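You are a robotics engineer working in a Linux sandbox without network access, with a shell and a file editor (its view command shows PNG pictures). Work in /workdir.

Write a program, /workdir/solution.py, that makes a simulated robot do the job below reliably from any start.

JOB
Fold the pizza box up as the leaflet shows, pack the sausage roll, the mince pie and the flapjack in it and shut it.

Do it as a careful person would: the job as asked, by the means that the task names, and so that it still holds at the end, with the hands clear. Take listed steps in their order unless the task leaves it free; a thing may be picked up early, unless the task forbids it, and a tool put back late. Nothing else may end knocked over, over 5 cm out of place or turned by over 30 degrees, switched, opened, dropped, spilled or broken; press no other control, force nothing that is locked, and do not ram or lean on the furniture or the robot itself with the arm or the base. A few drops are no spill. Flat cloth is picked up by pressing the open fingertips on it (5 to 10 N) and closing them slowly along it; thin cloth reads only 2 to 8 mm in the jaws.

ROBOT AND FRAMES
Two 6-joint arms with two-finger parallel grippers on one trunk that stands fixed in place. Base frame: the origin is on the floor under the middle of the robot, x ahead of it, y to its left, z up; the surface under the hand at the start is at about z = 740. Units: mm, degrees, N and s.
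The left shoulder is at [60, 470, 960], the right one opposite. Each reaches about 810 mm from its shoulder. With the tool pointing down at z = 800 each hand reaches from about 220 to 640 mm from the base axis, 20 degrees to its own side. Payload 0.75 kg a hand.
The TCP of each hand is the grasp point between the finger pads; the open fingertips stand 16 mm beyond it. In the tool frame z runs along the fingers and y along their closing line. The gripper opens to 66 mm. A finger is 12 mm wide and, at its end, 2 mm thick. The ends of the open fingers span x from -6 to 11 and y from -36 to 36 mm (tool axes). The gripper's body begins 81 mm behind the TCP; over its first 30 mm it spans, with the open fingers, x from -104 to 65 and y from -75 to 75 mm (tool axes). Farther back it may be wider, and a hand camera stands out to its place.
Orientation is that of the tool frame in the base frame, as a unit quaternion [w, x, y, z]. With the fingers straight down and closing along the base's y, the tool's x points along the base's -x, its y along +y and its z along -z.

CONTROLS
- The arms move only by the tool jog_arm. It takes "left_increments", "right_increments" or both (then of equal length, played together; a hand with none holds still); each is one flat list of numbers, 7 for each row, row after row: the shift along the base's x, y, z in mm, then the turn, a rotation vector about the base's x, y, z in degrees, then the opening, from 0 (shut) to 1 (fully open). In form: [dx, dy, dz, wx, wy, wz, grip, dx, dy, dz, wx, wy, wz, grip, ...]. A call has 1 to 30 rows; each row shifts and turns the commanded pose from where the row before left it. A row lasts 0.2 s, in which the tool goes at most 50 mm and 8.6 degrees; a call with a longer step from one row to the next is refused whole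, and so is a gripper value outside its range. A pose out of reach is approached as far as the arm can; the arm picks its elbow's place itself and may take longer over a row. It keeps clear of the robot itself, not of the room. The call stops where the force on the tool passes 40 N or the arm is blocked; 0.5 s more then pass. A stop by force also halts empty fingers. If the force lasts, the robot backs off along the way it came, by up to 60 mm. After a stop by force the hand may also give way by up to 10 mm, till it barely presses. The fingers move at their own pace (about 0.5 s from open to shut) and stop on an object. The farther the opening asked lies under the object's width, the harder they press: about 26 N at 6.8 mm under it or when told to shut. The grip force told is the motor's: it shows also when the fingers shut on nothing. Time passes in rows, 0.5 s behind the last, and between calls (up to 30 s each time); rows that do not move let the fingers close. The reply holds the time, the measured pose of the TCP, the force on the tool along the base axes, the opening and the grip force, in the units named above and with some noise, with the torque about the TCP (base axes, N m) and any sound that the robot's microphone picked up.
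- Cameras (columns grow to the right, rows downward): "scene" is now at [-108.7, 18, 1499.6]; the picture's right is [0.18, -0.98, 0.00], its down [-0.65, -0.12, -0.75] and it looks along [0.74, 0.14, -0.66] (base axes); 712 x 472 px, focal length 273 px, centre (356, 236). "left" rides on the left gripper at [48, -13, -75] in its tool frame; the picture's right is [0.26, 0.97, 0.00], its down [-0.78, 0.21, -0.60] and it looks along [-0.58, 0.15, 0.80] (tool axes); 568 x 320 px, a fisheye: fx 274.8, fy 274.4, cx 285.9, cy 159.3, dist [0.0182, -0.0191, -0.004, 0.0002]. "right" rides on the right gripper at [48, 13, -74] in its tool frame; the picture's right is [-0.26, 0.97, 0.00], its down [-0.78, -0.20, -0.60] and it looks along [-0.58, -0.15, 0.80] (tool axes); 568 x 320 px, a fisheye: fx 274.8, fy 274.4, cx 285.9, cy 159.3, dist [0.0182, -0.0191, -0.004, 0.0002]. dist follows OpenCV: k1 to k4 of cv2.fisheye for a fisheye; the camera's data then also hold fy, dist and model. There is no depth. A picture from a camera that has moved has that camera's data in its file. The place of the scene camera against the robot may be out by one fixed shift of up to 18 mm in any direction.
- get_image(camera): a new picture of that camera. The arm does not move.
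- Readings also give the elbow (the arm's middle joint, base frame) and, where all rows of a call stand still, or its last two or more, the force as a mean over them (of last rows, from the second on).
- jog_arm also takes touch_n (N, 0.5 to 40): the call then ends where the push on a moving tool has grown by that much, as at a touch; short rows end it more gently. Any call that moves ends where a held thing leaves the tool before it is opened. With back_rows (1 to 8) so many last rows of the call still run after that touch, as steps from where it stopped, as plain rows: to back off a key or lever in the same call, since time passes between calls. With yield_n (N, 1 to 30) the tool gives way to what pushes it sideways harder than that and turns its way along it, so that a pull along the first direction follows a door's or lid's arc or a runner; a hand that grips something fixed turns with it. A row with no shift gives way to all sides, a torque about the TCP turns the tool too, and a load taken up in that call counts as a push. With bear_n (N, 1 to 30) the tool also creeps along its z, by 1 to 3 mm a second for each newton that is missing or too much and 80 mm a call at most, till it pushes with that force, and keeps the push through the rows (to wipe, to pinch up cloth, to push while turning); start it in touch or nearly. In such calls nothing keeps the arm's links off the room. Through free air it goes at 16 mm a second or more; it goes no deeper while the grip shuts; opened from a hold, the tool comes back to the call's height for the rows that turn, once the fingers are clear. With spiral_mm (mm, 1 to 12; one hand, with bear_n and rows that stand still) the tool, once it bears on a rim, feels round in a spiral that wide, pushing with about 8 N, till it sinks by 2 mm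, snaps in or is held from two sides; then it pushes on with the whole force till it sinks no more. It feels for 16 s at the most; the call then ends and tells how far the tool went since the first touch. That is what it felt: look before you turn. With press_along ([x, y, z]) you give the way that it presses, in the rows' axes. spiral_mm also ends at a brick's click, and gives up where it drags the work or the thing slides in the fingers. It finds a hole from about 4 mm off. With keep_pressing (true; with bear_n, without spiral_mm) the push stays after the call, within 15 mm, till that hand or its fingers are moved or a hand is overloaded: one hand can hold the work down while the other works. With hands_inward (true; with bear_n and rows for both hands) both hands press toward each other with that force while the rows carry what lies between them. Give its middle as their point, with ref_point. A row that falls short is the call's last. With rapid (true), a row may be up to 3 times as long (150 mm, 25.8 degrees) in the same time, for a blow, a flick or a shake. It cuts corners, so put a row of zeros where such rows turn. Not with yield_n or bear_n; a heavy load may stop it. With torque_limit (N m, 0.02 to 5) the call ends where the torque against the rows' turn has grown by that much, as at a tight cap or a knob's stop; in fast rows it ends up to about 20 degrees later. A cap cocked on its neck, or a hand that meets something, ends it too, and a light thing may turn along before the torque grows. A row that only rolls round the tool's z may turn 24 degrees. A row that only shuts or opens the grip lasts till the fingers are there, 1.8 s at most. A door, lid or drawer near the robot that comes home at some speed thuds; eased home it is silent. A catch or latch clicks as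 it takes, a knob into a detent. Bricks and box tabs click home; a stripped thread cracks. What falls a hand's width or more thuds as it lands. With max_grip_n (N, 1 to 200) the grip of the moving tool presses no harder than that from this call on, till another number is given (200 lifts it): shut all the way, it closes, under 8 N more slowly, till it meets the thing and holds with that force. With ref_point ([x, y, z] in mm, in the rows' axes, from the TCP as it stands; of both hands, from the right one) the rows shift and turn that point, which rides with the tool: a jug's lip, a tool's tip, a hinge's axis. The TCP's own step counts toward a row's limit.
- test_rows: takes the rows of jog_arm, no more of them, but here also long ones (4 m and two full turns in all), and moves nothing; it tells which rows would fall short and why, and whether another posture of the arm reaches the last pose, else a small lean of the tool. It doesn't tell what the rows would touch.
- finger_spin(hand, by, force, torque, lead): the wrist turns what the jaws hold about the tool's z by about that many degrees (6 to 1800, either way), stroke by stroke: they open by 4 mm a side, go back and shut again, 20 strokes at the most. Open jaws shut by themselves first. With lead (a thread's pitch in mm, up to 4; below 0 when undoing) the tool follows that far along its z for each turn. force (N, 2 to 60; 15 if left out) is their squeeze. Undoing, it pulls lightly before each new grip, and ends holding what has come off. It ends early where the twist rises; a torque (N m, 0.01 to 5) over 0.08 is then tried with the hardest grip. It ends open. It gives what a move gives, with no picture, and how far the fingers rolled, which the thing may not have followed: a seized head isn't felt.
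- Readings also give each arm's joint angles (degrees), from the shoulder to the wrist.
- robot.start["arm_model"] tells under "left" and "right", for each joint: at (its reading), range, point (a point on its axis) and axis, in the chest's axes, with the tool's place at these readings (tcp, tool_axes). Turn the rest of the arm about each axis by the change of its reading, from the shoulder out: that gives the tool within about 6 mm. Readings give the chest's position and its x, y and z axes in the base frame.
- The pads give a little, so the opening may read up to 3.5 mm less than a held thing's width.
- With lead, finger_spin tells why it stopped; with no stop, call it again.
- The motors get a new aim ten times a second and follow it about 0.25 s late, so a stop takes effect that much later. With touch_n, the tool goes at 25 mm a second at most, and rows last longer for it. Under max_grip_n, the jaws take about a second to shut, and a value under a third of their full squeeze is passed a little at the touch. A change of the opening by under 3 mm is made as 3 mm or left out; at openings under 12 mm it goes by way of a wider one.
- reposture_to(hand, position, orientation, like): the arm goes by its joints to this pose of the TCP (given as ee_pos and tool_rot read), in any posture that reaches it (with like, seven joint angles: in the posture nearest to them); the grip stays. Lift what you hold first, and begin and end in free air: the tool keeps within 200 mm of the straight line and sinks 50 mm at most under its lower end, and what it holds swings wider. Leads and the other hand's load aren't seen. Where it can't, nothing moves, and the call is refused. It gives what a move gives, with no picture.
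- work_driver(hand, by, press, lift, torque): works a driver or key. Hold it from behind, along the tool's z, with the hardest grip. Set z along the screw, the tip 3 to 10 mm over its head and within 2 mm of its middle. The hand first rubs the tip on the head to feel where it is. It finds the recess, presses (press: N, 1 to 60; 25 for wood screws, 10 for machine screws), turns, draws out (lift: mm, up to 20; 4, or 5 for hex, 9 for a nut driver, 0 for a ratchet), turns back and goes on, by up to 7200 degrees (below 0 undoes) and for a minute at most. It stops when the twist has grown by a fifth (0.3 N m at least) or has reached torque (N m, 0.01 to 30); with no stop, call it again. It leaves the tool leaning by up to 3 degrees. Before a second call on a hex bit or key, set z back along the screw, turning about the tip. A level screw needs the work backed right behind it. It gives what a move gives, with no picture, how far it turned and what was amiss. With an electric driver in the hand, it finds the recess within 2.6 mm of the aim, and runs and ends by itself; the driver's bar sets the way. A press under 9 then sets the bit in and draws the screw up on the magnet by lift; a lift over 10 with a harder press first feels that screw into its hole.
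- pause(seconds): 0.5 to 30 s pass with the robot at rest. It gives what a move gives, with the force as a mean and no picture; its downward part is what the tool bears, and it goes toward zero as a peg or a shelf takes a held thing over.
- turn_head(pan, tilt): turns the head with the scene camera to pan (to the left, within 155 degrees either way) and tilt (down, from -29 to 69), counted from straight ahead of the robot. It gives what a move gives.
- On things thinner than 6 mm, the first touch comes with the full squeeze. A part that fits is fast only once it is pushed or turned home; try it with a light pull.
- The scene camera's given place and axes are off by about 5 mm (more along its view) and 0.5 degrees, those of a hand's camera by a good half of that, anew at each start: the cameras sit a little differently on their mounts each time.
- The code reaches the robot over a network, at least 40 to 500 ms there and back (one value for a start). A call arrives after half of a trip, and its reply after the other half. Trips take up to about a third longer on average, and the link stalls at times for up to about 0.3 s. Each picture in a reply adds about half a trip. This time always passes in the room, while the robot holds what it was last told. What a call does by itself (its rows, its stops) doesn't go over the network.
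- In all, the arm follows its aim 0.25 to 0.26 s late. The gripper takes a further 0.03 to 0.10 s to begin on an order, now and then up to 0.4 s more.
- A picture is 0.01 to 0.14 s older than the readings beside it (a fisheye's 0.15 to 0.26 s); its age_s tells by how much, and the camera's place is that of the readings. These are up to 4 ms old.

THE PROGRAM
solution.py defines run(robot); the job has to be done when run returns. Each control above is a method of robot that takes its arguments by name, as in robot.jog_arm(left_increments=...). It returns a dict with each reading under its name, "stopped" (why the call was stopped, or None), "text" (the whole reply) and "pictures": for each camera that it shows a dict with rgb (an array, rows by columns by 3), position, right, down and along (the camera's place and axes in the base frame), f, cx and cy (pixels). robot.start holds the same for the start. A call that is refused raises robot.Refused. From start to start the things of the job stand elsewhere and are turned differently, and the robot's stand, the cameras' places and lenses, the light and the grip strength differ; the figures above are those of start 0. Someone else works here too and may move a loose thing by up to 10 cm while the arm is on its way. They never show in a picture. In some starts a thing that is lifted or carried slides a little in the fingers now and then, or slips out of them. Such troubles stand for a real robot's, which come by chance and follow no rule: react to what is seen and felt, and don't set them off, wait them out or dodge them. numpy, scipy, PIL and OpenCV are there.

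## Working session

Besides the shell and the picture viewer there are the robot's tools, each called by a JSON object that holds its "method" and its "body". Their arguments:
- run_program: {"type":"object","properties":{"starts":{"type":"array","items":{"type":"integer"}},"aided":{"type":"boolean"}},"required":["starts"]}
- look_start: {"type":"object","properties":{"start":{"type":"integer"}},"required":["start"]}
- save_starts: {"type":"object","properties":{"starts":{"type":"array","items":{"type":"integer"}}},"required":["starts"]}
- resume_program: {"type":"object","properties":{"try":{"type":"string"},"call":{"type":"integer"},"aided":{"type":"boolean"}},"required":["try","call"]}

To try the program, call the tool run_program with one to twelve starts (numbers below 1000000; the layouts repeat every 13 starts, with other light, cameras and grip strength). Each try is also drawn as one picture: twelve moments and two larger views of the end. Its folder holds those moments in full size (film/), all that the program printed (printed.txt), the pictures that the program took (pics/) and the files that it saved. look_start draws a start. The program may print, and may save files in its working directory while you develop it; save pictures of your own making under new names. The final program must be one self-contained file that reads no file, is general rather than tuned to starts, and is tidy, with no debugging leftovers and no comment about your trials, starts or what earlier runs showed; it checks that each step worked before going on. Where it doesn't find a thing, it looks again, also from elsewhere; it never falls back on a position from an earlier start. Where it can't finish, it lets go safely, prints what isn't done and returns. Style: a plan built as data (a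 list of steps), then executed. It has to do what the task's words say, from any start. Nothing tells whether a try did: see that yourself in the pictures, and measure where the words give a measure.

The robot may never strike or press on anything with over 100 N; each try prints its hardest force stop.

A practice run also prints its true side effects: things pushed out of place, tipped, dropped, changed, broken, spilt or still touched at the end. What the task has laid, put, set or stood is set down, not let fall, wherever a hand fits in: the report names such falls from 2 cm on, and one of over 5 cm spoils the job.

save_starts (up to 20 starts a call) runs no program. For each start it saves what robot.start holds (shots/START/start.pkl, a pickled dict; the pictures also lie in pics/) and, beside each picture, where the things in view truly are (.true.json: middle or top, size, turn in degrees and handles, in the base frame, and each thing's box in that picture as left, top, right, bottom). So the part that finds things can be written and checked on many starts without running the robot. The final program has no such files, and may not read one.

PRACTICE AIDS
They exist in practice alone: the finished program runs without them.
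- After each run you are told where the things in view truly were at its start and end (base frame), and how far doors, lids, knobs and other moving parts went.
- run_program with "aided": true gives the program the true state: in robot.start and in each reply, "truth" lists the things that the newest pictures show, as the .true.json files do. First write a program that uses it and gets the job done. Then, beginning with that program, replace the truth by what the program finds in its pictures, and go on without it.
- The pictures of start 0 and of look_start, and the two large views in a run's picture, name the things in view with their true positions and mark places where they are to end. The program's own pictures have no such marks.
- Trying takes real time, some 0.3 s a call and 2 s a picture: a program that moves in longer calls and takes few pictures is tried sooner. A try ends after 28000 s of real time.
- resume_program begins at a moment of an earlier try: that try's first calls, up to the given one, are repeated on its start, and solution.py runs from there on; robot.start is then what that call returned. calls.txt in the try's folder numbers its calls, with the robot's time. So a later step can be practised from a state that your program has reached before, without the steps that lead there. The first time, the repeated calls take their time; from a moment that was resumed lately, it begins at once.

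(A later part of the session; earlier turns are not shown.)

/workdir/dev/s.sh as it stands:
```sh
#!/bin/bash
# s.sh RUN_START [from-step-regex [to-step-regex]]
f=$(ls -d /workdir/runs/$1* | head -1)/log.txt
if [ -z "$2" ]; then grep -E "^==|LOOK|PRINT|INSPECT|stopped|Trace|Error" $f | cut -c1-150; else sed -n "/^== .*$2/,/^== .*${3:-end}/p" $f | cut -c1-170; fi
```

{"method": "run_program", "body": {"starts": [1,3,5,7,8,9,10,11], "aided": true}}

```text
start 1: the program ran to its end; ended at 1268 s after 528 calls; force stops 0; side effects: none; picture: runs/064_start1/film.png
truly, at the start (base frame, mm): pizza box middle [425.0, -111.0, 742.0], turned 171.0 degrees; sausage roll middle [477.0, 234.0, 759.0], turned 33.0 degrees; pizza box inside top [425.0, -113.0, 743.0], turned 171.0 degrees; mince pie middle [436.0, 308.0, 759.0], turned 29.0 degrees; flapjack middle [395.0, 383.0, 757.0], turned 24.0 degrees; pizza box right side middle [322.0, -95.0, 742.0], turned to -0.0 degrees (shut 90.0, open 0.0); pizza box right front ear middle [340.0, 16.0, 742.0], turned to 0.0 degrees (shut 90.0, open 0.0); pizza box front wall middle [443.0, -3.0, 742.0], turned to -0.0 degrees (shut 90.0, open 0.0); pizza box wall top middle [447.0, 22.0, 742.0], turned to 0.0 degrees (shut 90.0, open 0.0); slate board middle [436.0, 308.0, 744.0], turned 29.0 degrees; pizza box right back ear middle [305.0, -202.0, 742.0], turned to -0.0 degrees (shut 90.0, open 0.0); pizza box inner wall middle [451.0, 47.0, 742.0], turned to 0.0 degrees (shut 90.0, open 0.0); pizza box back wall middle [408.0, -219.0, 742.0], turned to -0.0 degrees (shut 90.0, open 0.0); pizza box left side middle [528.0, -128.0, 742.0], turned to -0.0 degrees (shut 90.0, open 0.0); pizza box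 left front ear middle [546.0, -18.0, 742.0], turned to 0.0 degrees (shut 90.0, open 0.0); pizza box right lid wing middle [297.0, -310.0, 741.0], turned to 0.0 degrees (shut 90.0, open 0.0)
truly, at the end (base frame, mm): pizza box inside top [371.0, -15.0, 743.0], turned 168.0 degrees; pizza box wall top middle [388.0, 69.0, 787.0], turned to 82.3 degrees (shut 90.0, open 0.0); pizza box front wall middle [388.0, 72.0, 764.0], turned to 89.4 degrees (shut 90.0, open 0.0); pizza box inner wall middle [387.0, 65.0, 765.0], turned to 96.7 degrees (shut 90.0, open 0.0); slate board middle [436.0, 308.0, 744.0], turned 29.0 degrees; pizza box back wall middle [353.0, -98.0, 764.0], turned to 90.7 degrees (shut 90.0, open 0.0); pizza box lid middle [370.0, -18.0, 783.0], turned to 92.0 degrees (shut 90.0, open 0.0); pizza box right lid wing middle [294.0, 0.0, 765.0], turned to 87.6 degrees (shut 90.0, open 0.0); pizza box right side middle [291.0, 3.0, 764.0], turned to 90.0 degrees (shut 90.0, open 0.0); pizza box left side middle [451.0, -30.0, 764.0], turned to 89.7 degrees (shut 90.0, open 0.0)
truly, parts that move: pizza box right side turns from 90 (shut) to 0 (open) degrees: -0 at the start, -0 to 149.8 on the way, 90 at the end; pizza box right front ear turns from 90 (shut) to 0 (open) degrees: 0 at the start, -42.1 to 155.7 on the way, 89.6 at the end; pizza box front wall turns from 90 (shut) to 0 (open) degrees: -0 at the start, -0 to 90.6 on the way, 89.4 at the end; pizza box wall top turns from 90 (shut) to 0 (open) degrees: 0 at the start, 0 to 97.5 on the way, 82.3 at the end; pizza box right back ear turns from 90 (shut) to 0 (open) degrees: -0 at the start, -42.1 to 172 on the way, 102.7 at the end; pizza box inner wall turns from 90 (shut) to 0 (open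) degrees: 0 at the start, 0 to 107.6 on the way, 96.7 at the end; pizza box back wall turns from 90 (shut) to 0 (open) degrees: -0 at the start, -1.7 to 90.8 on the way, 90.7 at the end; pizza box left side turns from 90 (shut) to 0 (open) degrees: -0 at the start, -0 to 146.4 on the way, 89.7 at the end
1 1 1 1 1 1 1 1 1 1 1 1 1 1 1 1 1 1 1 1 2 1 1 1

start 3: the program ran to its end; ended at 1295 s after 545 calls; force stops 0; side effects: none; picture: runs/064_start3/film.png
truly, at the start (base frame, mm): pizza box middle [439.0, -10.0, 742.0], turned 174.0 degrees; sausage roll middle [294.0, 258.0, 759.0], turned -70.0 degrees; pizza box inside top [439.0, -12.0, 743.0], turned 174.0 degrees; mince pie middle [376.0, 281.0, 759.0], turned -74.0 degrees; flapjack middle [457.0, 305.0, 757.0], turned -79.0 degrees; slate board middle [376.0, 281.0, 744.0], turned -74.0 degrees; pizza box right side middle [335.0, 0.0, 742.0], turned to -0.0 degrees (shut 90.0, open 0.0); pizza box inner wall middle [456.0, 149.0, 742.0], turned to 0.0 degrees (shut 90.0, open 0.0); pizza box right back ear middle [324.0, -108.0, 742.0], turned to -0.0 degrees (shut 90.0, open 0.0); pizza box wall top middle [453.0, 124.0, 742.0], turned to 0.0 degrees (shut 90.0, open 0.0); pizza box right front ear middle [347.0, 111.0, 742.0], turned to 0.0 degrees (shut 90.0, open 0.0); pizza box front wall middle [450.0, 98.0, 742.0], turned to -0.0 degrees (shut 90.0, open 0.0); pizza box back wall middle [428.0, -119.0, 742.0], turned to -0.0 degrees (shut 90.0, open 0.0); pizza box right lid wing middle [323.0, -216.0, 741.0], turned to 0.0 degrees (shut 90.0, open 0.0); pizza box left front ear middle [554.0, 90.0, 742.0], turned to 0.0 degrees (shut 90.0, open 0.0); pizza box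 lid middle [417.0, -223.0, 741.0], turned to 0.0 degrees (shut 90.0, open 0.0)
truly, at the end (base frame, mm): pizza box wall top middle [384.0, 59.0, 787.0], turned to 81.1 degrees (shut 90.0, open 0.0); pizza box front wall middle [385.0, 63.0, 764.0], turned to 89.4 degrees (shut 90.0, open 0.0); pizza box inner wall middle [383.0, 56.0, 765.0], turned to 97.9 degrees (shut 90.0, open 0.0); slate board middle [376.0, 281.0, 744.0], turned -74.0 degrees; pizza box back wall middle [343.0, -106.0, 764.0], turned to 90.6 degrees (shut 90.0, open 0.0); pizza box lid middle [363.0, -26.0, 783.0], turned to 92.1 degrees (shut 90.0, open 0.0); pizza box right side middle [285.0, -2.0, 764.0], turned to 90.0 degrees (shut 90.0, open 0.0); pizza box right lid wing middle [288.0, -6.0, 765.0], turned to 87.6 degrees (shut 90.0, open 0.0); pizza box left side middle [443.0, -41.0, 764.0], turned to 89.6 degrees (shut 90.0, open 0.0)
truly, parts that move: pizza box right side turns from 90 (shut) to 0 (open) degrees: -0 at the start, -0 to 148.5 on the way, 90 at the end; pizza box inner wall turns from 90 (shut) to 0 (open) degrees: 0 at the start, 0 to 107.7 on the way, 97.9 at the end; pizza box right back ear turns from 90 (shut) to 0 (open) degrees: -0 at the start, -36.7 to 172 on the way, 102.7 at the end; pizza box wall top turns from 90 (shut) to 0 (open) degrees: 0 at the start, 0 to 97.3 on the way, 81.1 at the end; pizza box right front ear turns from 90 (shut) to 0 (open) degrees: 0 at the start, -36.7 to 153.4 on the way, 89.6 at the end; pizza box front wall turns from 90 (shut) to 0 (open) degrees: -0 at the start, -0 to 90.6 on the way, 89.4 at the end; pizza box back wall turns from 90 (shut) to 0 (open) degrees: -0 at the start, -1.7 to 90.7 on the way,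 90.6 at the end; pizza box right lid wing turns from 90 (shut) to 0 (open) degrees: 0 at the start, 0 to 90.1 on the way, 87.6 at the end
1 1 1 1 1 1 1 1 1 1 1 1 1 1 1 1 1 1 1 1 1 2 1 1

start 5: the program ran to its end; ended at 559 s after 256 calls; force stops 2, the hardest at 53 N; side effects: none; picture: runs/064_start5/film.png
truly, at the start (base frame, mm): pizza box middle [440.0, 51.0, 742.0], turned -172.0 degrees; sausage roll middle [279.0, 337.0, 759.0], turned -79.0 degrees; pizza box inside top [441.0, 49.0, 743.0], turned -172.0 degrees; mince pie middle [364.0, 348.0, 759.0], turned -83.0 degrees; flapjack middle [448.0, 358.0, 757.0], turned -88.0 degrees; slate board middle [364.0, 348.0, 744.0], turned -83.0 degrees; pizza box right side middle [337.0, 35.0, 742.0], turned to -0.0 degrees (shut 90.0, open 0.0); pizza box right back ear middle [353.0, -72.0, 742.0], turned to -0.0 degrees (shut 90.0, open 0.0); pizza box inner wall middle [417.0, 210.0, 742.0], turned to 0.0 degrees (shut 90.0, open 0.0); pizza box right front ear middle [321.0, 146.0, 742.0], turned to -0.0 degrees (shut 90.0, open 0.0); pizza box wall top middle [421.0, 184.0, 742.0], turned to 0.0 degrees (shut 90.0, open 0.0); pizza box front wall middle [424.0, 159.0, 742.0], turned to -0.0 degrees (shut 90.0, open 0.0); pizza box back wall middle [456.0, -57.0, 742.0], turned to -0.0 degrees (shut 90.0, open 0.0); pizza box right lid wing middle [379.0, -177.0, 741.0], turned to 0.0 degrees (shut 90.0, open 0.0); pizza box left front ear middle [527.0, 176.0, 742.0], turned to -0.0 degrees (shut 90.0, open 0.0); pizza box lid middle [472.0, -160.0, 741.0], turned to 0.0 degrees (shut 90.0, open 0.0)
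truly, at the end (base frame, mm): pizza box middle [378.0, -48.0, 742.0], turned 180.0 degrees; sausage roll middle [279.0, 337.0, 759.0], turned -79.0 degrees; pizza box inside top [378.0, -50.0, 743.0], turned 180.0 degrees; mince pie middle [364.0, 348.0, 759.0], turned -83.0 degrees; flapjack middle [448.0, 358.0, 757.0], turned -88.0 degrees; pizza box left back ear middle [463.0, -157.0, 764.0], turned to -1.1 degrees (shut 90.0, open 0.0); pizza box lid middle [377.0, -261.0, 742.0], turned to -0.0 degrees (shut 90.0, open 0.0); pizza box inner wall middle [378.0, 113.0, 742.0], turned to -0.0 degrees (shut 90.0, open 0.0); pizza box back wall middle [377.0, -157.0, 742.0], turned to 0.0 degrees (shut 90.0, open 0.0); pizza box right back ear middle [281.0, -150.0, 765.0], turned to -39.4 degrees (shut 90.0, open 0.0); pizza box wall top middle [378.0, 87.0, 742.0], turned to 0.0 degrees (shut 90.0, open 0.0); pizza box left front ear middle [464.0, 64.0, 764.0], turned to -1.0 degrees (shut 90.0, open 0.0); pizza box front wall middle [378.0, 61.0, 742.0], turned to 0.1 degrees (shut 90.0, open 0.0); pizza box right front ear middle [280.0, 58.0, 765.0], turned to -39.7 degrees (shut 90.0, open 0.0); pizza box left lid wing middle [471.0, -264.0, 742.0], turned to 1.4 degrees (shut 90.0, open 0.0); pizza box right lid wing middle [282.0, -264.0, 742.0], turned to 0.1 degrees (shut 90.0, open 0.0)
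truly, parts that move: pizza box right side turns from 90 (shut) to 0 (open) degrees: -0 at the start, -0 to 157.8 on the way, 94.1 at the end; pizza box right back ear turns from 90 (shut) to 0 (open) degrees: -0 at the start, -69.4 to 0.1 on the way, -39.4 at the end; pizza box inner wall turns from 90 (shut) to 0 (open) degrees: 0 at the start, 0 to 0 on the way, -0 at the end; pizza box right front ear turns from 90 (shut) to 0 (open) degrees: -0 at the start, -69.5 to -0 on the way, -39.7 at the end; pizza box wall top turns from 90 (shut) to 0 (open) degrees: 0 at the start, 0 to 0 on the way, 0 at the end; pizza box front wall turns from 90 (shut) to 0 (open) degrees: -0 at the start, -0 to 2.1 on the way, 0.1 at the end; pizza box back wall turns from 90 (shut) to 0 (open) degrees: -0 at the start, -0 to 0.3 on the way, 0 at the end; pizza box right lid wing turns from 90 (shut) to 0 (open) degrees: 0 at the start, 0 to 0.1 on the way, 0.1 at the end
1 1 2 1 1 1 4X

start 7: the program ran to its end; ended at 1281 s after 530 calls; force stops 0; side effects: none; picture: runs/064_start7/film.png
truly, at the start (base frame, mm): pizza box middle [468.0, -74.0, 742.0], turned -173.0 degrees; sausage roll middle [401.0, 244.0, 759.0], turned -16.0 degrees; pizza box inside top [468.0, -76.0, 743.0], turned -173.0 degrees; mince pie middle [431.0, 324.0, 759.0], turned -20.0 degrees; flapjack middle [460.0, 404.0, 757.0], turned -25.0 degrees; slate board middle [431.0, 324.0, 744.0], turned -20.0 degrees; pizza box right side middle [365.0, -87.0, 742.0], turned to -0.0 degrees (shut 90.0, open 0.0); pizza box right front ear middle [351.0, 24.0, 742.0], turned to -0.0 degrees (shut 90.0, open 0.0); pizza box inner wall middle [448.0, 86.0, 742.0], turned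 to 0.0 degrees (shut 90.0, open 0.0); pizza box right back ear middle [378.0, -195.0, 742.0], turned to -0.0 degrees (shut 90.0, open 0.0); pizza box wall top middle [451.0, 60.0, 742.0], turned to 0.0 degrees (shut 90.0, open 0.0); pizza box front wall middle [454.0, 35.0, 742.0], turned to -0.0 degrees (shut 90.0, open 0.0); pizza box back wall middle [482.0, -182.0, 742.0], turned to -0.0 degrees (shut 90.0, open 0.0); pizza box left front ear middle [557.0, 50.0, 742.0], turned to -0.0 degrees (shut 90.0, open 0.0); pizza box right lid wing middle [401.0, -300.0, 741.0], turned to 0.0 degrees (shut 90.0, open 0.0); pizza box left side middle [571.0, -61.0, 742.0], turned to -0.0 degrees (shut 90.0, open 0.0)
truly, at the end (base frame, mm): pizza box inside top [358.0, -15.0, 743.0], turned 166.0 degrees; pizza box wall top middle [379.0, 68.0, 787.0], turned to 80.8 degrees (shut 90.0, open 0.0); pizza box front wall middle [380.0, 71.0, 764.0], turned to 89.4 degrees (shut 90.0, open 0.0); pizza box inner wall middle [378.0, 65.0, 765.0], turned to 98.1 degrees (shut 90.0, open 0.0); slate board middle [431.0, 324.0, 744.0], turned -20.0 degrees; pizza box back wall middle [338.0, -97.0, 764.0], turned to 90.6 degrees (shut 90.0, open 0.0); pizza box lid middle [358.0, -17.0, 783.0], turned to 91.8 degrees (shut 90.0, open 0.0); pizza box right lid wing middle [283.0, 4.0, 766.0], turned to 87.6 degrees (shut 90.0, open 0.0); pizza box right side middle [279.0, 7.0, 764.0], turned to 89.9 degrees (shut 90.0, open 0.0); pizza box left side middle [438.0, -33.0, 764.0], turned to 89.6 degrees (shut 90.0, open 0.0)
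truly, parts that move: pizza box right side turns from 90 (shut) to 0 (open) degrees: -0 at the start, -0 to 146.5 on the way, 89.9 at the end; pizza box right front ear turns from 90 (shut) to 0 (open) degrees: -0 at the start, -27.9 to 149.8 on the way, 89.6 at the end; pizza box inner wall turns from 90 (shut) to 0 (open) degrees: 0 at the start, 0 to 107.7 on the way, 98.1 at the end; pizza box right back ear turns from 90 (shut) to 0 (open) degrees: -0 at the start, -27.9 to 172 on the way, 102.8 at the end; pizza box wall top turns from 90 (shut) to 0 (open) degrees: 0 at the start, 0 to 96.9 on the way, 80.8 at the end; pizza box front wall turns from 90 (shut) to 0 (open) degrees: -0 at the start, -0 to 90.3 on the way, 89.4 at the end; pizza box back wall turns from 90 (shut) to 0 (open) degrees: -0 at the start, -1.8 to 90.8 on the way, 90.6 at the end; pizza box left front ear turns from 90 (shut) to 0 (open) degrees: -0 at the start, -3.4 to 140.8 on the way, 89.6 at the end
1 1 1 1 1 1 1 1 1 1 1 1 1 1 1 1 1 1 1 1 1 1 1 1

start 8: the program ran to its end; ended at 1138 s after 524 calls; force stops 0; side effects: none; picture: runs/064_start8/film.png
truly, at the start (base frame, mm): pizza box middle [351.0, 0.0, 742.0], turned -171.0 degrees; sausage roll middle [274.0, 274.0, 759.0], turned -73.0 degrees; pizza box inside top [351.0, -1.0, 743.0], turned -171.0 degrees; mince pie middle [357.0, 294.0, 759.0], turned -77.0 degrees; flapjack middle [440.0, 313.0, 757.0], turned -82.0 degrees; pizza box right side middle [248.0, -15.0, 742.0], turned to -0.0 degrees (shut 90.0, open 0.0); pizza box right front ear middle [231.0, 95.0, 742.0], turned to 0.0 degrees (shut 90.0, open 0.0); pizza box front wall middle [335.0, 108.0, 742.0], turned to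 -0.0 degrees (shut 90.0, open 0.0); pizza box wall top middle [331.0, 134.0, 742.0], turned to 0.0 degrees (shut 90.0, open 0.0); pizza box inner wall middle [327.0, 159.0, 742.0], turned to 0.0 degrees (shut 90.0, open 0.0); pizza box right back ear middle [264.0, -123.0, 742.0], turned to -0.0 degrees (shut 90.0, open 0.0); pizza box back wall middle [367.0, -108.0, 742.0], turned to -0.0 degrees (shut 90.0, open 0.0); pizza box left side middle [454.0, 16.0, 742.0], turned to -0.0 degrees (shut 90.0, open 0.0); pizza box left front ear middle [437.0, 126.0, 742.0], turned to 0.0 degrees (shut 90.0, open 0.0); pizza box left back ear middle [470.0, -92.0, 742.0], turned to -0.0 degrees (shut 90.0, open 0.0); slate board middle [357.0, 294.0, 744.0], turned -77.0 degrees
truly, at the end (base frame, mm): pizza box inside top [370.0, -19.0, 743.0], turned 166.0 degrees; pizza box wall top middle [391.0, 64.0, 787.0], turned to 83.0 degrees (shut 90.0, open 0.0); pizza box front wall middle [391.0, 67.0, 764.0], turned to 89.4 degrees (shut 90.0, open 0.0); pizza box inner wall middle [390.0, 60.0, 765.0], turned to 96.1 degrees (shut 90.0, open 0.0); slate board middle [357.0, 294.0, 744.0], turned -77.0 degrees; pizza box back wall middle [349.0, -101.0, 764.0], turned to 90.9 degrees (shut 90.0, open 0.0); pizza box lid middle [369.0, -21.0, 783.0], turned to 91.7 degrees (shut 90.0, open 0.0); pizza box right lid wing middle [294.0, 0.0, 765.0], turned to 87.6 degrees (shut 90.0, open 0.0); pizza box right side middle [291.0, 3.0, 764.0], turned to 90.0 degrees (shut 90.0, open 0.0); pizza box left side middle [449.0, -37.0, 764.0], turned to 89.9 degrees (shut 90.0, open 0.0)
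truly, parts that move: pizza box right side turns from 90 (shut) to 0 (open) degrees: -0 at the start, -0 to 152.5 on the way, 90 at the end; pizza box right front ear turns from 90 (shut) to 0 (open) degrees: 0 at the start, -52.1 to 156.3 on the way, 89.6 at the end; pizza box front wall turns from 90 (shut) to 0 (open) degrees: -0 at the start, -0 to 90.7 on the way, 89.4 at the end; pizza box wall top turns from 90 (shut) to 0 (open) degrees: 0 at the start, 0 to 97.8 on the way, 83 at the end; pizza box inner wall turns from 90 (shut) to 0 (open) degrees: 0 at the start, 0 to 110 on the way, 96.1 at the end; pizza box right back ear turns from 90 (shut) to 0 (open) degrees: -0 at the start, -52.1 to 171.4 on the way, 102.5 at the end; pizza box back wall turns from 90 (shut) to 0 (open) degrees: -0 at the start, -1.7 to 91 on the way, 90.9 at the end; pizza box left side turns from 90 (shut) to 0 (open) degrees: -0 at the start, -0 to 136 on the way, 89.9 at the end
1 1 1 1 1 1 1 1 1 1 1 1 1 1 1 1 1 1 1 1 1 1 1 1

start 9: the program ran to its end; ended at 614 s after 261 calls; force stops 1, the hardest at 52 N; side effects: none; picture: runs/064_start9/film.png
truly, at the start (base frame, mm): pizza box middle [412.0, -22.0, 742.0], turned 172.0 degrees; sausage roll middle [339.0, 256.0, 759.0], turned -85.0 degrees; pizza box inside top [412.0, -24.0, 743.0], turned 172.0 degrees; mince pie middle [424.0, 258.0, 759.0], turned -89.0 degrees; flapjack middle [509.0, 260.0, 757.0], turned -94.0 degrees; pizza box right side middle [309.0, -8.0, 742.0], turned to -0.0 degrees (shut 90.0, open 0.0); pizza box right back ear middle [295.0, -115.0, 742.0], turned to -0.0 degrees (shut 90.0, open 0.0); pizza box back wall middle [397.0, -130.0, 742.0], turned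 to -0.0 degrees (shut 90.0, open 0.0); pizza box right front ear middle [325.0, 103.0, 742.0], turned to -0.0 degrees (shut 90.0, open 0.0); pizza box right lid wing middle [289.0, -223.0, 741.0], turned to 0.0 degrees (shut 90.0, open 0.0); pizza box front wall middle [427.0, 86.0, 742.0], turned to -0.0 degrees (shut 90.0, open 0.0); pizza box lid middle [383.0, -233.0, 741.0], turned to 0.0 degrees (shut 90.0, open 0.0); pizza box wall top middle [431.0, 112.0, 742.0], turned to 0.0 degrees (shut 90.0, open 0.0); pizza box left side middle [516.0, -36.0, 742.0], turned to -0.0 degrees (shut 90.0, open 0.0); pizza box inner wall middle [435.0, 137.0, 742.0], turned to 0.0 degrees (shut 90.0, open 0.0); pizza box left back ear middle [500.0, -144.0, 742.0], turned to -0.0 degrees (shut 90.0, open 0.0)
truly, at the end (base frame, mm): pizza box middle [374.0, -58.0, 742.0], turned 179.0 degrees; sausage roll middle [339.0, 256.0, 759.0], turned -85.0 degrees; pizza box inside top [374.0, -60.0, 743.0], turned 179.0 degrees; mince pie middle [424.0, 258.0, 759.0], turned -89.0 degrees; flapjack middle [509.0, 260.0, 757.0], turned -94.0 degrees; pizza box inner wall middle [378.0, 103.0, 743.0], turned to 0.9 degrees (shut 90.0, open 0.0); pizza box left back ear middle [464.0, -165.0, 765.0], turned to -30.5 degrees (shut 90.0, open 0.0); pizza box lid middle [369.0, -271.0, 742.0], turned to -0.2 degrees (shut 90.0, open 0.0); pizza box back wall middle [371.0, -167.0, 742.0], turned to 0.2 degrees (shut 90.0, open 0.0); pizza box wall top middle [377.0, 77.0, 742.0], turned to 1.0 degrees (shut 90.0, open 0.0); pizza box right back ear middle [278.0, -161.0, 764.0], turned to -29.7 degrees (shut 90.0, open 0.0); pizza box right front ear middle [324.0, 25.0, 763.0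], turned to 93.8 degrees (shut 90.0, open 0.0); pizza box front wall middle [377.0, 51.0, 742.0], turned to 0.7 degrees (shut 90.0, open 0.0); pizza box left front ear middle [471.0, 47.0, 765.0], turned to -31.2 degrees (shut 90.0, open 0.0); pizza box left lid wing middle [463.0, -276.0, 742.0], turned to 1.4 degrees (shut 90.0, open 0.0); pizza box right lid wing middle [274.0, -272.0, 742.0], turned to 1.3 degrees (shut 90.0, open 0.0)
truly, parts that move: pizza box right side turns from 90 (shut) to 0 (open) degrees: -0 at the start, -0 to 153 on the way, 91.6 at the end; pizza box right back ear turns from 90 (shut) to 0 (open) degrees: -0 at the start, -53.9 to 0.1 on the way, -29.7 at the end; pizza box back wall turns from 90 (shut) to 0 (open) degrees: -0 at the start, -0 to 9.1 on the way, 0.2 at the end; pizza box right front ear turns from 90 (shut) to 0 (open) degrees: -0 at the start, -54 to 157.1 on the way, 93.8 at the end; pizza box right lid wing turns from 90 (shut) to 0 (open) degrees: 0 at the start, 0 to 1.3 on the way, 1.3 at the end; pizza box front wall turns from 90 (shut) to 0 (open) degrees: -0 at the start, -0 to 1.2 on the way, 0.7 at the end; pizza box lid turns from 90 (shut) to 0 (open) degrees: 0 at the start, -0.3 to 6.1 on the way, -0.2 at the end; pizza box wall top turns from 90 (shut) to 0 (open) degrees: 0 at the start, 0 to 1 on the way, 1 at the end
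1 1 1 1 1 1 1 4X

start 10: the program ran to its end; ended at 1209 s after 512 calls; force stops 0; side effects: none; picture: runs/064_start10/film.png
truly, at the start (base frame, mm): pizza box middle [432.0, -57.0, 742.0], turned -175.0 degrees; sausage roll middle [356.0, 329.0, 759.0], turned -109.0 degrees; pizza box inside top [432.0, -58.0, 743.0], turned -175.0 degrees; mince pie middle [435.0, 296.0, 759.0], turned -113.0 degrees; flapjack middle [513.0, 263.0, 757.0], turned -118.0 degrees; pizza box right front ear middle [319.0, 46.0, 742.0], turned to 0.0 degrees (shut 90.0, open 0.0); pizza box right side middle [328.0, -65.0, 742.0], turned to -0.0 degrees (shut 90.0, open 0.0); pizza box front wall middle [423.0, 52.0, 742.0], turned to -0.0 degrees (shut 90.0, open 0.0); pizza box wall top middle [420.0, 78.0, 742.0], turned to 0.0 degrees (shut 90.0, open 0.0); pizza box inner wall middle [418.0, 103.0, 742.0], turned to 0.0 degrees (shut 90.0, open 0.0); slate board middle [435.0, 296.0, 744.0], turned -113.0 degrees; pizza box right back ear middle [338.0, -174.0, 742.0], turned to -0.0 degrees (shut 90.0, open 0.0); pizza box back wall middle [441.0, -165.0, 742.0], turned to -0.0 degrees (shut 90.0, open 0.0); pizza box left front ear middle [526.0, 64.0, 742.0], turned to 0.0 degrees (shut 90.0, open 0.0); pizza box left side middle [536.0, -48.0, 742.0], turned to -0.0 degrees (shut 90.0, open 0.0); pizza box right lid wing middle [356.0, -280.0, 741.0], turned to 0.0 degrees (shut 90.0, open 0.0)
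truly, at the end (base frame, mm): pizza box wall top middle [377.0, 67.0, 787.0], turned to 81.2 degrees (shut 90.0, open 0.0); pizza box front wall middle [378.0, 70.0, 764.0], turned to 89.4 degrees (shut 90.0, open 0.0); pizza box inner wall middle [376.0, 63.0, 765.0], turned to 97.7 degrees (shut 90.0, open 0.0); slate board middle [435.0, 296.0, 744.0], turned -113.0 degrees; pizza box back wall middle [335.0, -98.0, 764.0], turned to 90.7 degrees (shut 90.0, open 0.0); pizza box lid middle [355.0, -18.0, 783.0], turned to 91.9 degrees (shut 90.0, open 0.0); pizza box right lid wing middle [281.0, 3.0, 765.0], turned to 87.6 degrees (shut 90.0, open 0.0); pizza box right side middle [277.0, 6.0, 764.0], turned to 89.9 degrees (shut 90.0, open 0.0); pizza box left side middle [436.0, -34.0, 764.0], turned to 89.6 degrees (shut 90.0, open 0.0)
truly, parts that move: pizza box right front ear turns from 90 (shut) to 0 (open) degrees: 0 at the start, -21.3 to 150 on the way, 89.6 at the end; pizza box right side turns from 90 (shut) to 0 (open) degrees: -0 at the start, -0 to 143.5 on the way, 89.9 at the end; pizza box front wall turns from 90 (shut) to 0 (open) degrees: -0 at the start, -0 to 90.6 on the way, 89.4 at the end; pizza box wall top turns from 90 (shut) to 0 (open) degrees: 0 at the start, 0 to 97.3 on the way, 81.2 at the end; pizza box inner wall turns from 90 (shut) to 0 (open) degrees: 0 at the start, 0 to 107.5 on the way, 97.7 at the end; pizza box right back ear turns from 90 (shut) to 0 (open) degrees: -0 at the start, -21.2 to 170.5 on the way, 101.5 at the end; pizza box back wall turns from 90 (shut) to 0 (open) degrees: -0 at the start, -1.7 to 90.8 on the way, 90.7 at the end; pizza box left front ear turns from 90 (shut) to 0 (open) degrees: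 0 at the start, -5.6 to 139 on the way, 89.6 at the end
1 1 1 1 1 1 1 1 1 1 1 1 1 1 1 1 1 1 1 1 1 1 1 1

start 11: the program ran to its end; ended at 1228 s after 499 calls; force stops 0; side effects: none; picture: runs/064_start11/film.png
truly, at the start (base frame, mm): pizza box middle [390.0, -46.0, 742.0], turned -173.0 degrees; sausage roll middle [430.0, 252.0, 759.0], turned -24.0 degrees; pizza box inside top [390.0, -47.0, 743.0], turned -173.0 degrees; mince pie middle [470.0, 327.0, 759.0], turned -28.0 degrees; flapjack middle [509.0, 402.0, 757.0], turned -33.0 degrees; slate board middle [470.0, 327.0, 744.0], turned -28.0 degrees; pizza box right side middle [286.0, -59.0, 742.0], turned to -0.0 degrees (shut 90.0, open 0.0); pizza box right front ear middle [272.0, 52.0, 742.0], turned to -0.0 degrees (shut 90.0, open 0.0); pizza box front wall middle [375.0, 63.0, 742.0], turned to -0.0 degrees (shut 90.0, open 0.0); pizza box right back ear middle [301.0, -167.0, 742.0], turned to -0.0 degrees (shut 90.0, open 0.0); pizza box wall top middle [372.0, 88.0, 742.0], turned to 0.0 degrees (shut 90.0, open 0.0); pizza box inner wall middle [369.0, 114.0, 742.0], turned to 0.0 degrees (shut 90.0, open 0.0); pizza box back wall middle [404.0, -154.0, 742.0], turned to -0.0 degrees (shut 90.0, open 0.0); pizza box left side middle [493.0, -32.0, 742.0], turned to -0.0 degrees (shut 90.0, open 0.0); pizza box left front ear middle [478.0, 79.0, 742.0], turned to -0.0 degrees (shut 90.0, open 0.0); pizza box right lid wing middle [324.0, -272.0, 741.0], turned to 0.0 degrees (shut 90.0, open 0.0)
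truly, at the end (base frame, mm): pizza box wall top middle [381.0, 63.0, 787.0], turned to 80.3 degrees (shut 90.0, open 0.0); pizza box front wall middle [382.0, 66.0, 764.0], turned to 89.4 degrees (shut 90.0, open 0.0); pizza box inner wall middle [380.0, 59.0, 765.0], turned to 98.6 degrees (shut 90.0, open 0.0); pizza box back wall middle [334.0, -100.0, 764.0], turned to 90.4 degrees (shut 90.0, open 0.0); pizza box lid middle [356.0, -22.0, 783.0], turned to 92.0 degrees (shut 90.0, open 0.0); slate board middle [470.0, 327.0, 744.0], turned -28.0 degrees; pizza box right side middle [279.0, 5.0, 764.0], turned to 89.9 degrees (shut 90.0, open 0.0); pizza box right lid wing middle [282.0, 2.0, 766.0], turned to 87.6 degrees (shut 90.0, open 0.0); pizza box left side middle [436.0, -40.0, 764.0], turned to 89.5 degrees (shut 90.0, open 0.0)
truly, parts that move: pizza box right side turns from 90 (shut) to 0 (open) degrees: -0 at the start, -0 to 142.5 on the way, 89.9 at the end; pizza box right front ear turns from 90 (shut) to 0 (open) degrees: -0 at the start, -18.5 to 152.9 on the way, 89.6 at the end; pizza box front wall turns from 90 (shut) to 0 (open) degrees: -0 at the start, -0 to 90.8 on the way, 89.4 at the end; pizza box right back ear turns from 90 (shut) to 0 (open) degrees: -0 at the start, -18.4 to 172 on the way, 103.1 at the end; pizza box wall top turns from 90 (shut) to 0 (open) degrees: 0 at the start, 0 to 97.3 on the way, 80.3 at the end; pizza box inner wall turns from 90 (shut) to 0 (open) degrees: 0 at the start, 0 to 107.6 on the way, 98.6 at the end; pizza box back wall turns from 90 (shut) to 0 (open) degrees: -0 at the start, -1.7 to 90.7 on the way, 90.4 at the end; pizza box left side turns from 90 (shut) to 0 (open) degrees: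 -0 at the start, -0 to 137.5 on the way, 89.5 at the end
1 1 1 1 1 1 1 1 1 1 1 1 1 1 1 1 1 1 1 1 1 1 1 1
```

```bash
cd /workdir; for s in 1 3 5 7 8 9 10 11; do echo "--- $s"; grep -E "PRINT|BAD|stopped|Error|REFUSED" runs/064_start$s/log.txt | cut -c1-190; done
```

```text
--- 1
#433 INSPECT mince pie BAD ['13%', '13%', '18%'] [430. 305. 749.  -1.] from [ 0. -1.  0.  0.] err [-46.4  44.7   0.9 -25.6] tilt 0
PRINT pack the mince pie: the mince pie has moved
PRINT Done: the box is folded, packed and shut.
--- 3
#474 INSPECT flapjack BAD ['9%', '5%', '3%'] [455. 307. 750. 102.] from [-1.  0. -0.  1.] err [77.9 -1.3  2.   0. ] tilt 0
PRINT pack the flapjack: the flapjack has moved
PRINT Done: the box is folded, packed and shut.
--- 5
  #194 stopped in row 7 (left hand): the force on the tool passed its limit at 48 N (the readings are from after the stop); the commanded pose is now the measured one
PRINT fold the near front ear in: stopped in row 7 (left hand): the force on the tool passed its limit at 48 N (the readings are from after the stop); the commanded pose is now the measured 
  #227 stopped in row 7 (left hand): the force on the tool passed its limit at 53 N (the readings are from after the stop); the commanded pose is now the measured one
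PRINT fold the near front ear in: stopped in row 7 (left hand): the force on the tool passed its limit at 53 N (the readings are from after the stop); the commanded pose is now the measured 
PRINT Not done: fold the near front ear in; fold the far front ear in; start the front wall's crease; fold the front wall up; crease the wall top; roll the inner wall over the ears and lock 
--- 7
PRINT Done: the box is folded, packed and shut.
--- 8
PRINT Done: the box is folded, packed and shut.
--- 9
  #83 stopped in row 2 (right hand): the force on the tool passed its limit at 52 N (the readings are from after the stop); the commanded pose is now the measured one
PRINT prise the near side up: stopped in row 2 (right hand): the force on the tool passed its limit at 52 N (the readings are from after the stop); the commanded pose is now the measured one
  #182 stopped in row 20 (left hand): the arm was blocked (hand on something outside); the commanded pose is now the measured one
PRINT fold the far front ear in: stopped in row 20 (left hand): the arm was blocked (hand on something outside); the commanded pose is now the measured one
  #215 stopped in row 20 (left hand): the arm was blocked (hand on something outside); the commanded pose is now the measured one
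PRINT fold the far front ear in: stopped in row 20 (left hand): the arm was blocked (hand on something outside); the commanded pose is now the measured one
PRINT Not done: fold the far front ear in; start the front wall's crease; fold the front wall up; crease the wall top; roll the inner wall over the ears and lock it; fold the near back ear i
--- 10
PRINT Done: the box is folded, packed and shut.
--- 11
PRINT Done: the box is folded, packed and shut.
```

```bash
cd /workdir; dev/s.sh 064_start5 "prise" | cut -c1-150 | head -90
```

```text
== #41 prise the near side up t=44.8
#44 land<drag_blan l (-1,14,7) e(-1,-1,2) F(1,-2,17) w20.1  
#47 land<drag_blan r (1,-256,6) e(1,-1,1) F(2,0,17) w20.1  
#48 drag_blan<bring l (-67,-81,6) e(5,2,1) F(1,14,15) w20.1 b(-42,-98,-6,0) 
#48 drag_blan<bring r (-111,-352,6) e(-1,-2,1) F(8,3,6) w20.1 b(-42,-98,-6,0) 
#58 LOOK look<bring ok 85%/83%/944 [404. -49.   2.] d [ 6.5 -1.6 -0. ] 
#61 land<drag_blan l (-2,14,6) e(-2,-1,1) F(3,-4,19) w20.1  
#64 land<drag_blan r (1,-255,6) e(1,-0,1) F(-1,-0,16) w20.1  
#65 drag_blan<bring l (-22,5,6) e(-6,-1,1) F(11,-9,4) w20.8 b(-14,-9,-2,0) 
#65 drag_blan<bring r (-27,-265,6) e(-3,-1,1) F(7,1,7) w20.1 b(-14,-9,-2,0) 
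#75 LOOK look<bring ok 84%/83%/949 [389. -57.   0.] d [ 5.8 -2.2 -0. ] 
#77 land<prise_sid r (-99,-44,5) e(-1,1,2) F(-0,1,24) w65.4  
#78 prise_sid<counted r (-99,-44,5) e(-1,1,1) F(-3,-2,24) w65.7  
#79 prise_sid<counted r (-99,-44,4) e(-1,1,1) F(-3,-2,24) w65.7  
#80 prise_sid<counted r (-99,-44,4) e(-1,1,1) F(-4,-3,23) w65.7  
#81 prise_sid<counted r (-98,-45,5) e(-2,-0,1) F(-5,-7,27) w61.1  
#82 prise_sid<counted r (-93,-45,20) e(-3,0,-1) F(-9,-7,28) w50.8  ns=43
#83 prise_sid<counted r (-109,-42,65) e(-0,3,1) F(6,7,-3) w65.4 b(8,2,0,0) ns=17
#89 LOOK look<look ok 80%/76%/962 [397. -55.   0.] d [ 6.4 -1.9 -0.1] ns=-10/~17
#92 land<drag_blan l (-1,14,6) e(-1,-1,1) F(-2,2,18) w19.8  
#95 land<drag_blan r (1,-255,6) e(1,0,1) F(-2,0,16) w19.5  
#96 drag_blan<bring l (-17,10,6) e(-8,-1,1) F(10,-7,6) w20.1 b(-11,-5,-0,0) 
#96 drag_blan<bring r (-12,-259,6) e(-2,-1,1) F(10,1,8) w19.5 b(-11,-5,-0,0) 
#106 LOOK look<bring ok 81%/78%/945 [386. -60.   0.] d [ 6.  -1.7  0.2] 
#108 land<prise_sid r (-99,-44,5) e(-0,1,2) F(1,1,25) w65.1  
#109 prise_sid<counted r (-99,-44,5) e(-0,1,1) F(-3,-4,24) w65.1  
#110 prise_sid<counted r (-98,-45,4) e(0,0,1) F(-3,-3,23) w65.1  
#111 prise_sid<counted r (-98,-45,4) e(0,0,1) F(-4,-3,22) w65.4  
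#112 prise_sid<counted r (-96,-46,4) e(-1,-1,0) F(-6,-7,26) w58.3  
#113 prise_sid<counted r (-93,-45,18) e(-4,-0,-2) F(-9,-9,26) w44.3  ns=59
#114 prise_sid<counted r (-108,-43,65) e(0,2,1) F(5,6,-3) w65.7 b(11,2,0,0) ns=27
#120 LOOK look<look ok 80%/76%/961 [397. -57.  -0.] d [ 6.4 -1.3 -0. ] ns=-7/~27
== #120 fold the near side t=155.6
#123 land<press_bas l (21,54,9) e(1,-1,3) F(-6,5,25) w20.1  
#125 fold_side<counted r (-88,-47,16) e(-0,-2,-1) F(-4,-6,2) w65.7  
#126 play<fold_side r (-25,-47,32) e(-1,-2,5) F(-15,-16,25) w66.0 b(4,-3,2,0) ns=144 nfe=-17 nbe=-17
#126 play<fold_side l (22,53,9) e(2,-2,3) F(-2,3,22) w20.1 b(4,-3,2,0) 
#127 held ns=158 nfe=-69 nbe=-69
#128 held 
#129 play<fold_side r (-80,-45,117) e(0,0,-1) F(-1,-1,-6) w65.7 b(5,-3,3,0) ns=94 nfe=-39 nbe=-39
#129 play<fold_side l (22,53,9) e(2,-2,3) F(-4,6,25) w20.1 b(5,-3,3,0) 
#137 LOOK look<look ok 81%/80%/970 [403. -61.   2.] d [ 6.8 -1.5 -0.4] ns=90/~94 nfe=-18/-39
== #137 start the far side's crease t=243.6
#140 land<drag_blan l (-2,14,6) e(-2,-1,1) F(-5,7,17) w20.1  
#143 land<drag_blan r (2,-256,6) e(2,-1,1) F(2,0,15) w19.8  
#144 drag_blan<bring l (-28,23,6) e(-6,1,1) F(10,-9,6) w20.1 b(-23,6,-2,0) 
#144 drag_blan<bring r (-35,-249,6) e(-2,-0,1) F(9,-1,8) w20.1 b(-23,6,-2,0) 
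#154 LOOK look<bring ok 79%/79%/941 [379. -54.   0.] d [ 6.8 -1.3  0.1] nfe=-18/-39
#157 tip_over<tip_far_s r (-84,-44,21) e(-2,1,1) F(1,2,2) w43.7  
#160 land<tip_over l (81,53,8) e(-0,-2,3) F(-4,5,27) w4.0  
#161 tip_over<tip_far_s r (-83,-46,19) e(-1,-1,-1) F(1,0,7) w1.9  ns=90
#162 tip_over<tip_far_s r (-83,-44,101) e(-1,1,1) F(-2,-0,-4) w44.3 b(2,1,1,4) fs=8
#163 lift<tip_over fs=13
#171 LOOK look<look ok 80%/79%/932 [380. -54.   1.] d [ 6.  -2.  -0.1] nfe=-14/-39 fs=12/~13
== #171 fold the far side t=297.4
#174 land<press_bas l (-19,53,9) e(1,-2,3) F(-3,7,27) w20.1  
#176 fold_side<counted r (92,-45,21) e(4,0,3) F(16,9,-5) w66.0  fs=16
#177 play<fold_side r (29,-45,36) e(5,0,9) F(9,3,8) w66.0 b(-1,-3,-1,0) fs=135
#177 play<fold_side l (-19,52,9) e(1,-3,3) F(-5,3,24) w20.1 b(-1,-3,-1,0) 
#178 held ffe=-4 fbe=-4
#179 held 
#180 play<fold_side r (82,-46,118) e(2,-1,0) F(0,0,-5) w66.0 b(-1,-4,-2,0) fs=81 ffe=-1 fbe=-1
#180 play<fold_side l (-19,52,9) e(1,-3,3) F(-0,2,24) w20.1 b(-1,-4,-2,0) 
#188 LOOK look<look ok 80%/79%/1106 [379. -57.  -1.] d [ 6.6 -1.7  0.1] nfe=-17/-39 fs=83/~81
== #188 fold the near front ear in t=385.9
#191 land<press_bas r (1,-43,9) e(1,2,3) F(-3,-6,27) w20.1  
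  #194 stopped in row 7 (left hand): the force on the tool passed its limit at 48 N (the readings are from after the stop); the commanded pose is now 
#194 fold_ear<counted l (-94,126,36) e(-72,56,22) F(-2,0,4) w40.0 b(5,0,-0,0) ns=83 nfe=-43
PRINT fold the near front ear in: stopped in row 7 (left hand): the force on the tool passed its limit at 48 N (the readings are from after the stop);
#195 let_go l (-91,124,137) e(3,-3,7) F(-0,-1,-6) w59.8 b(5,0,0,0) 
#196 let_go r (6,-41,137) e(2,3,7) F(0,0,-6) w40.0  nfe=-40
#204 LOOK look<look ok 82%/81%/1097 [380. -57.  -1.] d [ 6.9 -1.6 -0. ] ns=79/~83 nfe=-41/-40
#207 land<press_bas r (1,-45,9) e(1,0,3) F(-7,-8,28) w20.1  
#210 fold_ear<counted l (-31,63,15) e(-9,-7,1) F(-6,8,2) w39.4  
#211 held 
#212 fold_ear<counted l (-78,57,76) e(-0,-2,1) F(1,-2,-5) w39.4 b(3,3,0,0) ns=94
#221 LOOK look<look ok 82%/81%/1131 [382. -54.  -1.] d [ 6.7 -2.4 -0.3] ns=91/~94 nfe=-40/-40
#224 land<press_bas r (1,-44,9) e(1,1,3) F(-6,-6,27) w19.8  
  #227 stopped in row 7 (left hand): the force on the tool passed its limit at 53 N (the readings are from after the stop); the commanded pose is now 
#227 fold_ear<counted l (-98,128,36) e(-75,58,22) F(-1,-0,4) w39.7 b(3,1,-0,0) ns=83
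PRINT fold the near front ear in: stopped in row 7 (left hand): the force on the tool passed its limit at 53 N (the readings are from after the stop);
#228 let_go l (-95,124,137) e(3,-4,7) F(-0,1,-6) w59.5 b(4,1,-0,0) 
#229 let_go r (4,-41,137) e(2,3,7) F(-1,-0,-6) w40.0  
#237 LOOK look<look ok 82%/81%/1125 [381. -52.  -1.] d [ 6.2 -1.5  0.1] ns=79/~83 nfe=-41/-40
#240 land<press_bas r (-1,-44,9) e(-1,1,3) F(-9,-9,29) w20.1  
#243 fold_ear<counted l (-30,63,16) e(-8,-7,2) F(-6,9,2) w40.3  
#244 held 
#245 fold_ear<counted l (-80,57,75) e(-2,-1,1) F(0,1,-6) w40.3 b(3,4,1,0) ns=94
#254 LOOK look<look ok 82%/81%/1130 [384. -49.  -0.] d [ 5.9 -1.4 -0.4] ns=90/~94 nfe=-40/-40
#255 let_go l (3,183,199) e(3,-5,18) F(0,-1,-5) w66.0  
```

```bash
cd /workdir; dev/s.sh 064_start9 "prise" | cut -c1-150 | head -75
```

```text
== #41 prise the near side up t=43.1
#44 land<drag_blan l (-1,14,6) e(-1,-1,1) F(-1,2,18) w19.8  
#47 land<drag_blan r (1,-256,6) e(1,-1,1) F(1,-1,16) w19.8  
#48 drag_blan<bring l (-28,-27,6) e(4,2,1) F(0,11,15) w20.1 b(-26,-35,5,0) 
#48 drag_blan<bring r (4,-300,5) e(1,-4,0) F(5,6,5) w20.1 b(-26,-35,5,0) 
#58 LOOK look<bring ok 82%/77%/938 [397. -55.  -2.] d [11.2  2.3  0.6] 
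#61 land<drag_blan l (-1,14,6) e(-1,-1,1) F(2,-2,18) w20.1  
#64 land<drag_blan r (2,-255,6) e(2,-0,1) F(1,-0,18) w20.1  
#65 drag_blan<bring l (-17,10,5) e(-7,-2,0) F(11,-6,5) w20.1 b(-4,-3,1,0) 
#65 drag_blan<bring r (2,-258,6) e(0,1,1) F(-7,4,17) w19.8 b(-4,-3,1,0) 
#75 LOOK look<bring ok 84%/79%/941 [393. -58.  -1.] d [10.7  2.2  0.5] 
#77 land<prise_sid r (-99,-44,6) e(-1,1,3) F(1,-1,28) w65.7  
#78 prise_sid<counted r (-99,-45,6) e(-1,0,2) F(-3,-4,25) w65.7  
#79 prise_sid<counted r (-99,-45,5) e(-1,0,2) F(-4,-4,24) w65.7  
#80 prise_sid<counted r (-99,-45,5) e(-1,0,2) F(-4,-7,24) w65.7  
#81 prise_sid<counted r (-97,-46,5) e(-1,-1,1) F(-4,-3,27) w59.2  
#82 prise_sid<counted r (-93,-45,21) e(-4,0,0) F(-10,-10,29) w49.6  ns=42
  #83 stopped in row 2 (right hand): the force on the tool passed its limit at 52 N (the readings are from after the stop); the commanded pose is now 
#83 prise_sid<counted r (-100,-43,25) e(8,2,-39) F(-2,-2,8) w64.5  ns=16
PRINT prise the near side up: stopped in row 2 (right hand): the force on the tool passed its limit at 52 N (the readings are from after the stop); th
#84 let_go l (-5,189,190) e(2,-2,10) F(3,-4,-4) w66.0  
#85 let_go r (-95,-41,135) e(4,3,5) F(0,0,-6) w65.7 b(3,2,0,0) 
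#91 LOOK look<look ok 81%/78%/906 [396. -56.  -1.] d [10.8  2.   0.4] ns=13/~16
== #91 fold the near side t=113.2
#94 land<press_bas l (21,54,9) e(1,-1,3) F(-5,8,26) w19.8  
#96 fold_side<counted r (-89,-48,15) e(-1,-3,-2) F(-4,-6,3) w65.7  
#97 play<fold_side r (-24,-47,32) e(-0,-2,5) F(-11,-10,23) w65.7 b(3,-3,2,0) ns=142 nfe=-12 nbe=-12
#97 play<fold_side l (22,53,9) e(2,-2,3) F(-1,3,21) w20.1 b(3,-3,2,0) 
#98 held ns=151 nfe=-48 nbe=-48
#99 held nfe=-54 nbe=-54
#100 play<fold_side r (-81,-45,116) e(-1,-0,-1) F(0,-0,-5) w65.7 b(4,-3,2,0) ns=92 nfe=-29 nbe=-29
#100 play<fold_side l (22,53,9) e(2,-2,3) F(-3,6,24) w20.1 b(4,-3,2,0) 
#108 LOOK look<look ok 83%/81%/962 [400. -59.   1.] d [11.5  2.2  0.2] ns=89/~92
== #108 start the far side's crease t=200.2
#111 land<drag_blan l (-1,16,6) e(-1,1,1) F(1,1,17) w20.1  
#114 land<drag_blan r (2,-256,5) e(2,-1,0) F(-1,-1,19) w19.5  
#115 drag_blan<bring l (-25,20,6) e(-5,1,1) F(10,-7,6) w20.1 b(-20,3,-1,0) 
#115 drag_blan<bring r (-28,-252,5) e(-3,-1,0) F(9,0,6) w19.8 b(-20,3,-1,0) 
#125 LOOK look<bring ok 79%/78%/913 [379. -55.   0.] d [11.4  2.2  0.4] 
#128 tip_over<tip_far_s r (-83,-44,22) e(-1,1,2) F(1,2,3) w43.7  
#131 land<tip_over l (80,53,7) e(-1,-2,2) F(-4,5,26) w4.0  
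#132 tip_over<tip_far_s r (-82,-44,21) e(0,1,1) F(0,-1,4) w1.9  ns=89
#133 tip_over<tip_far_s r (-85,-46,100) e(-3,-1,0) F(0,1,-6) w44.0  fs=6
#134 lift<tip_over fs=12
#142 LOOK look<look ok 79%/77%/904 [380. -55.   0.] d [10.5  2.1  0.3] fs=13/~12
== #142 fold the far side t=253.9
#145 land<press_bas l (-19,54,8) e(1,-1,2) F(-5,10,27) w20.1  
#147 fold_side<counted r (93,-46,21) e(5,-1,4) F(17,9,-5) w66.0  fs=18
#148 play<fold_side r (30,-44,36) e(6,1,9) F(3,-1,19) w65.4 b(-1,-3,-1,0) fs=139 ffe=-7 fbe=-7
#148 play<fold_side l (-19,52,8) e(1,-3,2) F(-5,4,24) w19.8 b(-1,-3,-1,0) 
#149 held fs=148 ffe=-33 fbe=-33
#150 held fs=158 ffe=-69 fbe=-69
#151 play<fold_side r (81,-46,118) e(1,-1,1) F(2,1,-5) w66.0 b(-1,-3,-1,0) fs=94 ffe=-38 fbe=-38
#151 play<fold_side l (-19,52,8) e(1,-3,2) F(-1,4,24) w19.8 b(-1,-3,-1,0) 
#159 LOOK look<look ok 73%/68%/1128 [379. -57.  -1.] d [10.7  2.2  0.2] fs=93/~94 ffe=-4/-38 fbe=-2/-38
== #159 fold the near front ear in t=342.1
#162 land<press_bas r (-0,-42,11) e(-0,3,5) F(-6,-3,27) w20.1  
#165 fold_ear<counted l (-28,65,17) e(-5,-5,3) F(-4,9,4) w40.0  ns=85 nfe=155
#166 held 
#167 fold_ear<counted l (-80,59,76) e(-2,1,1) F(-0,-1,-5) w40.0  ns=92 nfe=94
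#176 LOOK look<look ok 73%/69%/1170 [380. -56.  -1.] d [11.   2.1  0.4] ns=90/~92 nfe=93/94 ffe=-4/-38 fbe=-2/-38
== #176 fold the far front ear in t=402.4
#179 land<press_bas r (0,-43,10) e(0,2,4) F(-4,-6,28) w19.8  
  #182 stopped in row 20 (left hand): the arm was blocked (hand on something outside); the commanded pose is now the measured one
#182 fold_ear<counted l (89,130,34) e(61,71,20) F(10,-6,-0) w40.0  fs=81 ffe=-30
PRINT fold the far front ear in: stopped in row 20 (left hand): the arm was blocked (hand on something outside); the commanded pose is now the measure
#183 let_go l (93,128,142) e(4,-2,12) F(1,-2,-6) w59.8 b(3,2,0,0) ffe=-35 fbe=-34
#184 let_go r (4,-41,136) e(3,1,6) F(-0,0,-6) w40.3 b(3,2,0,0) 
#192 LOOK look<look ok 79%/77%/1123 [383. -54.  -1.] d [11.   2.2  0.3] fs=81/~81 ffe=-34/-35 fbe=-1/-34
#195 land<press_bas r (0,-42,10) e(0,3,4) F(-6,-8,33) w20.1  
#198 fold_ear<counted l (31,58,16) e(3,-0,2) F(-7,7,3) w40.0  
#199 held 
#200 fold_ear<counted l (80,60,78) e(2,2,3) F(2,-2,-4) w40.0 b(2,3,0,0) fs=94
#209 LOOK look<look ok 78%/75%/1152 [385. -51.  -1.] d [10.7  2.6  0.5] fs=93/~94 ffe=-35/-35 fbe=-2/-34
#212 land<press_bas r (-1,-43,10) e(-1,2,4) F(-8,-6,28) w20.1  
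```

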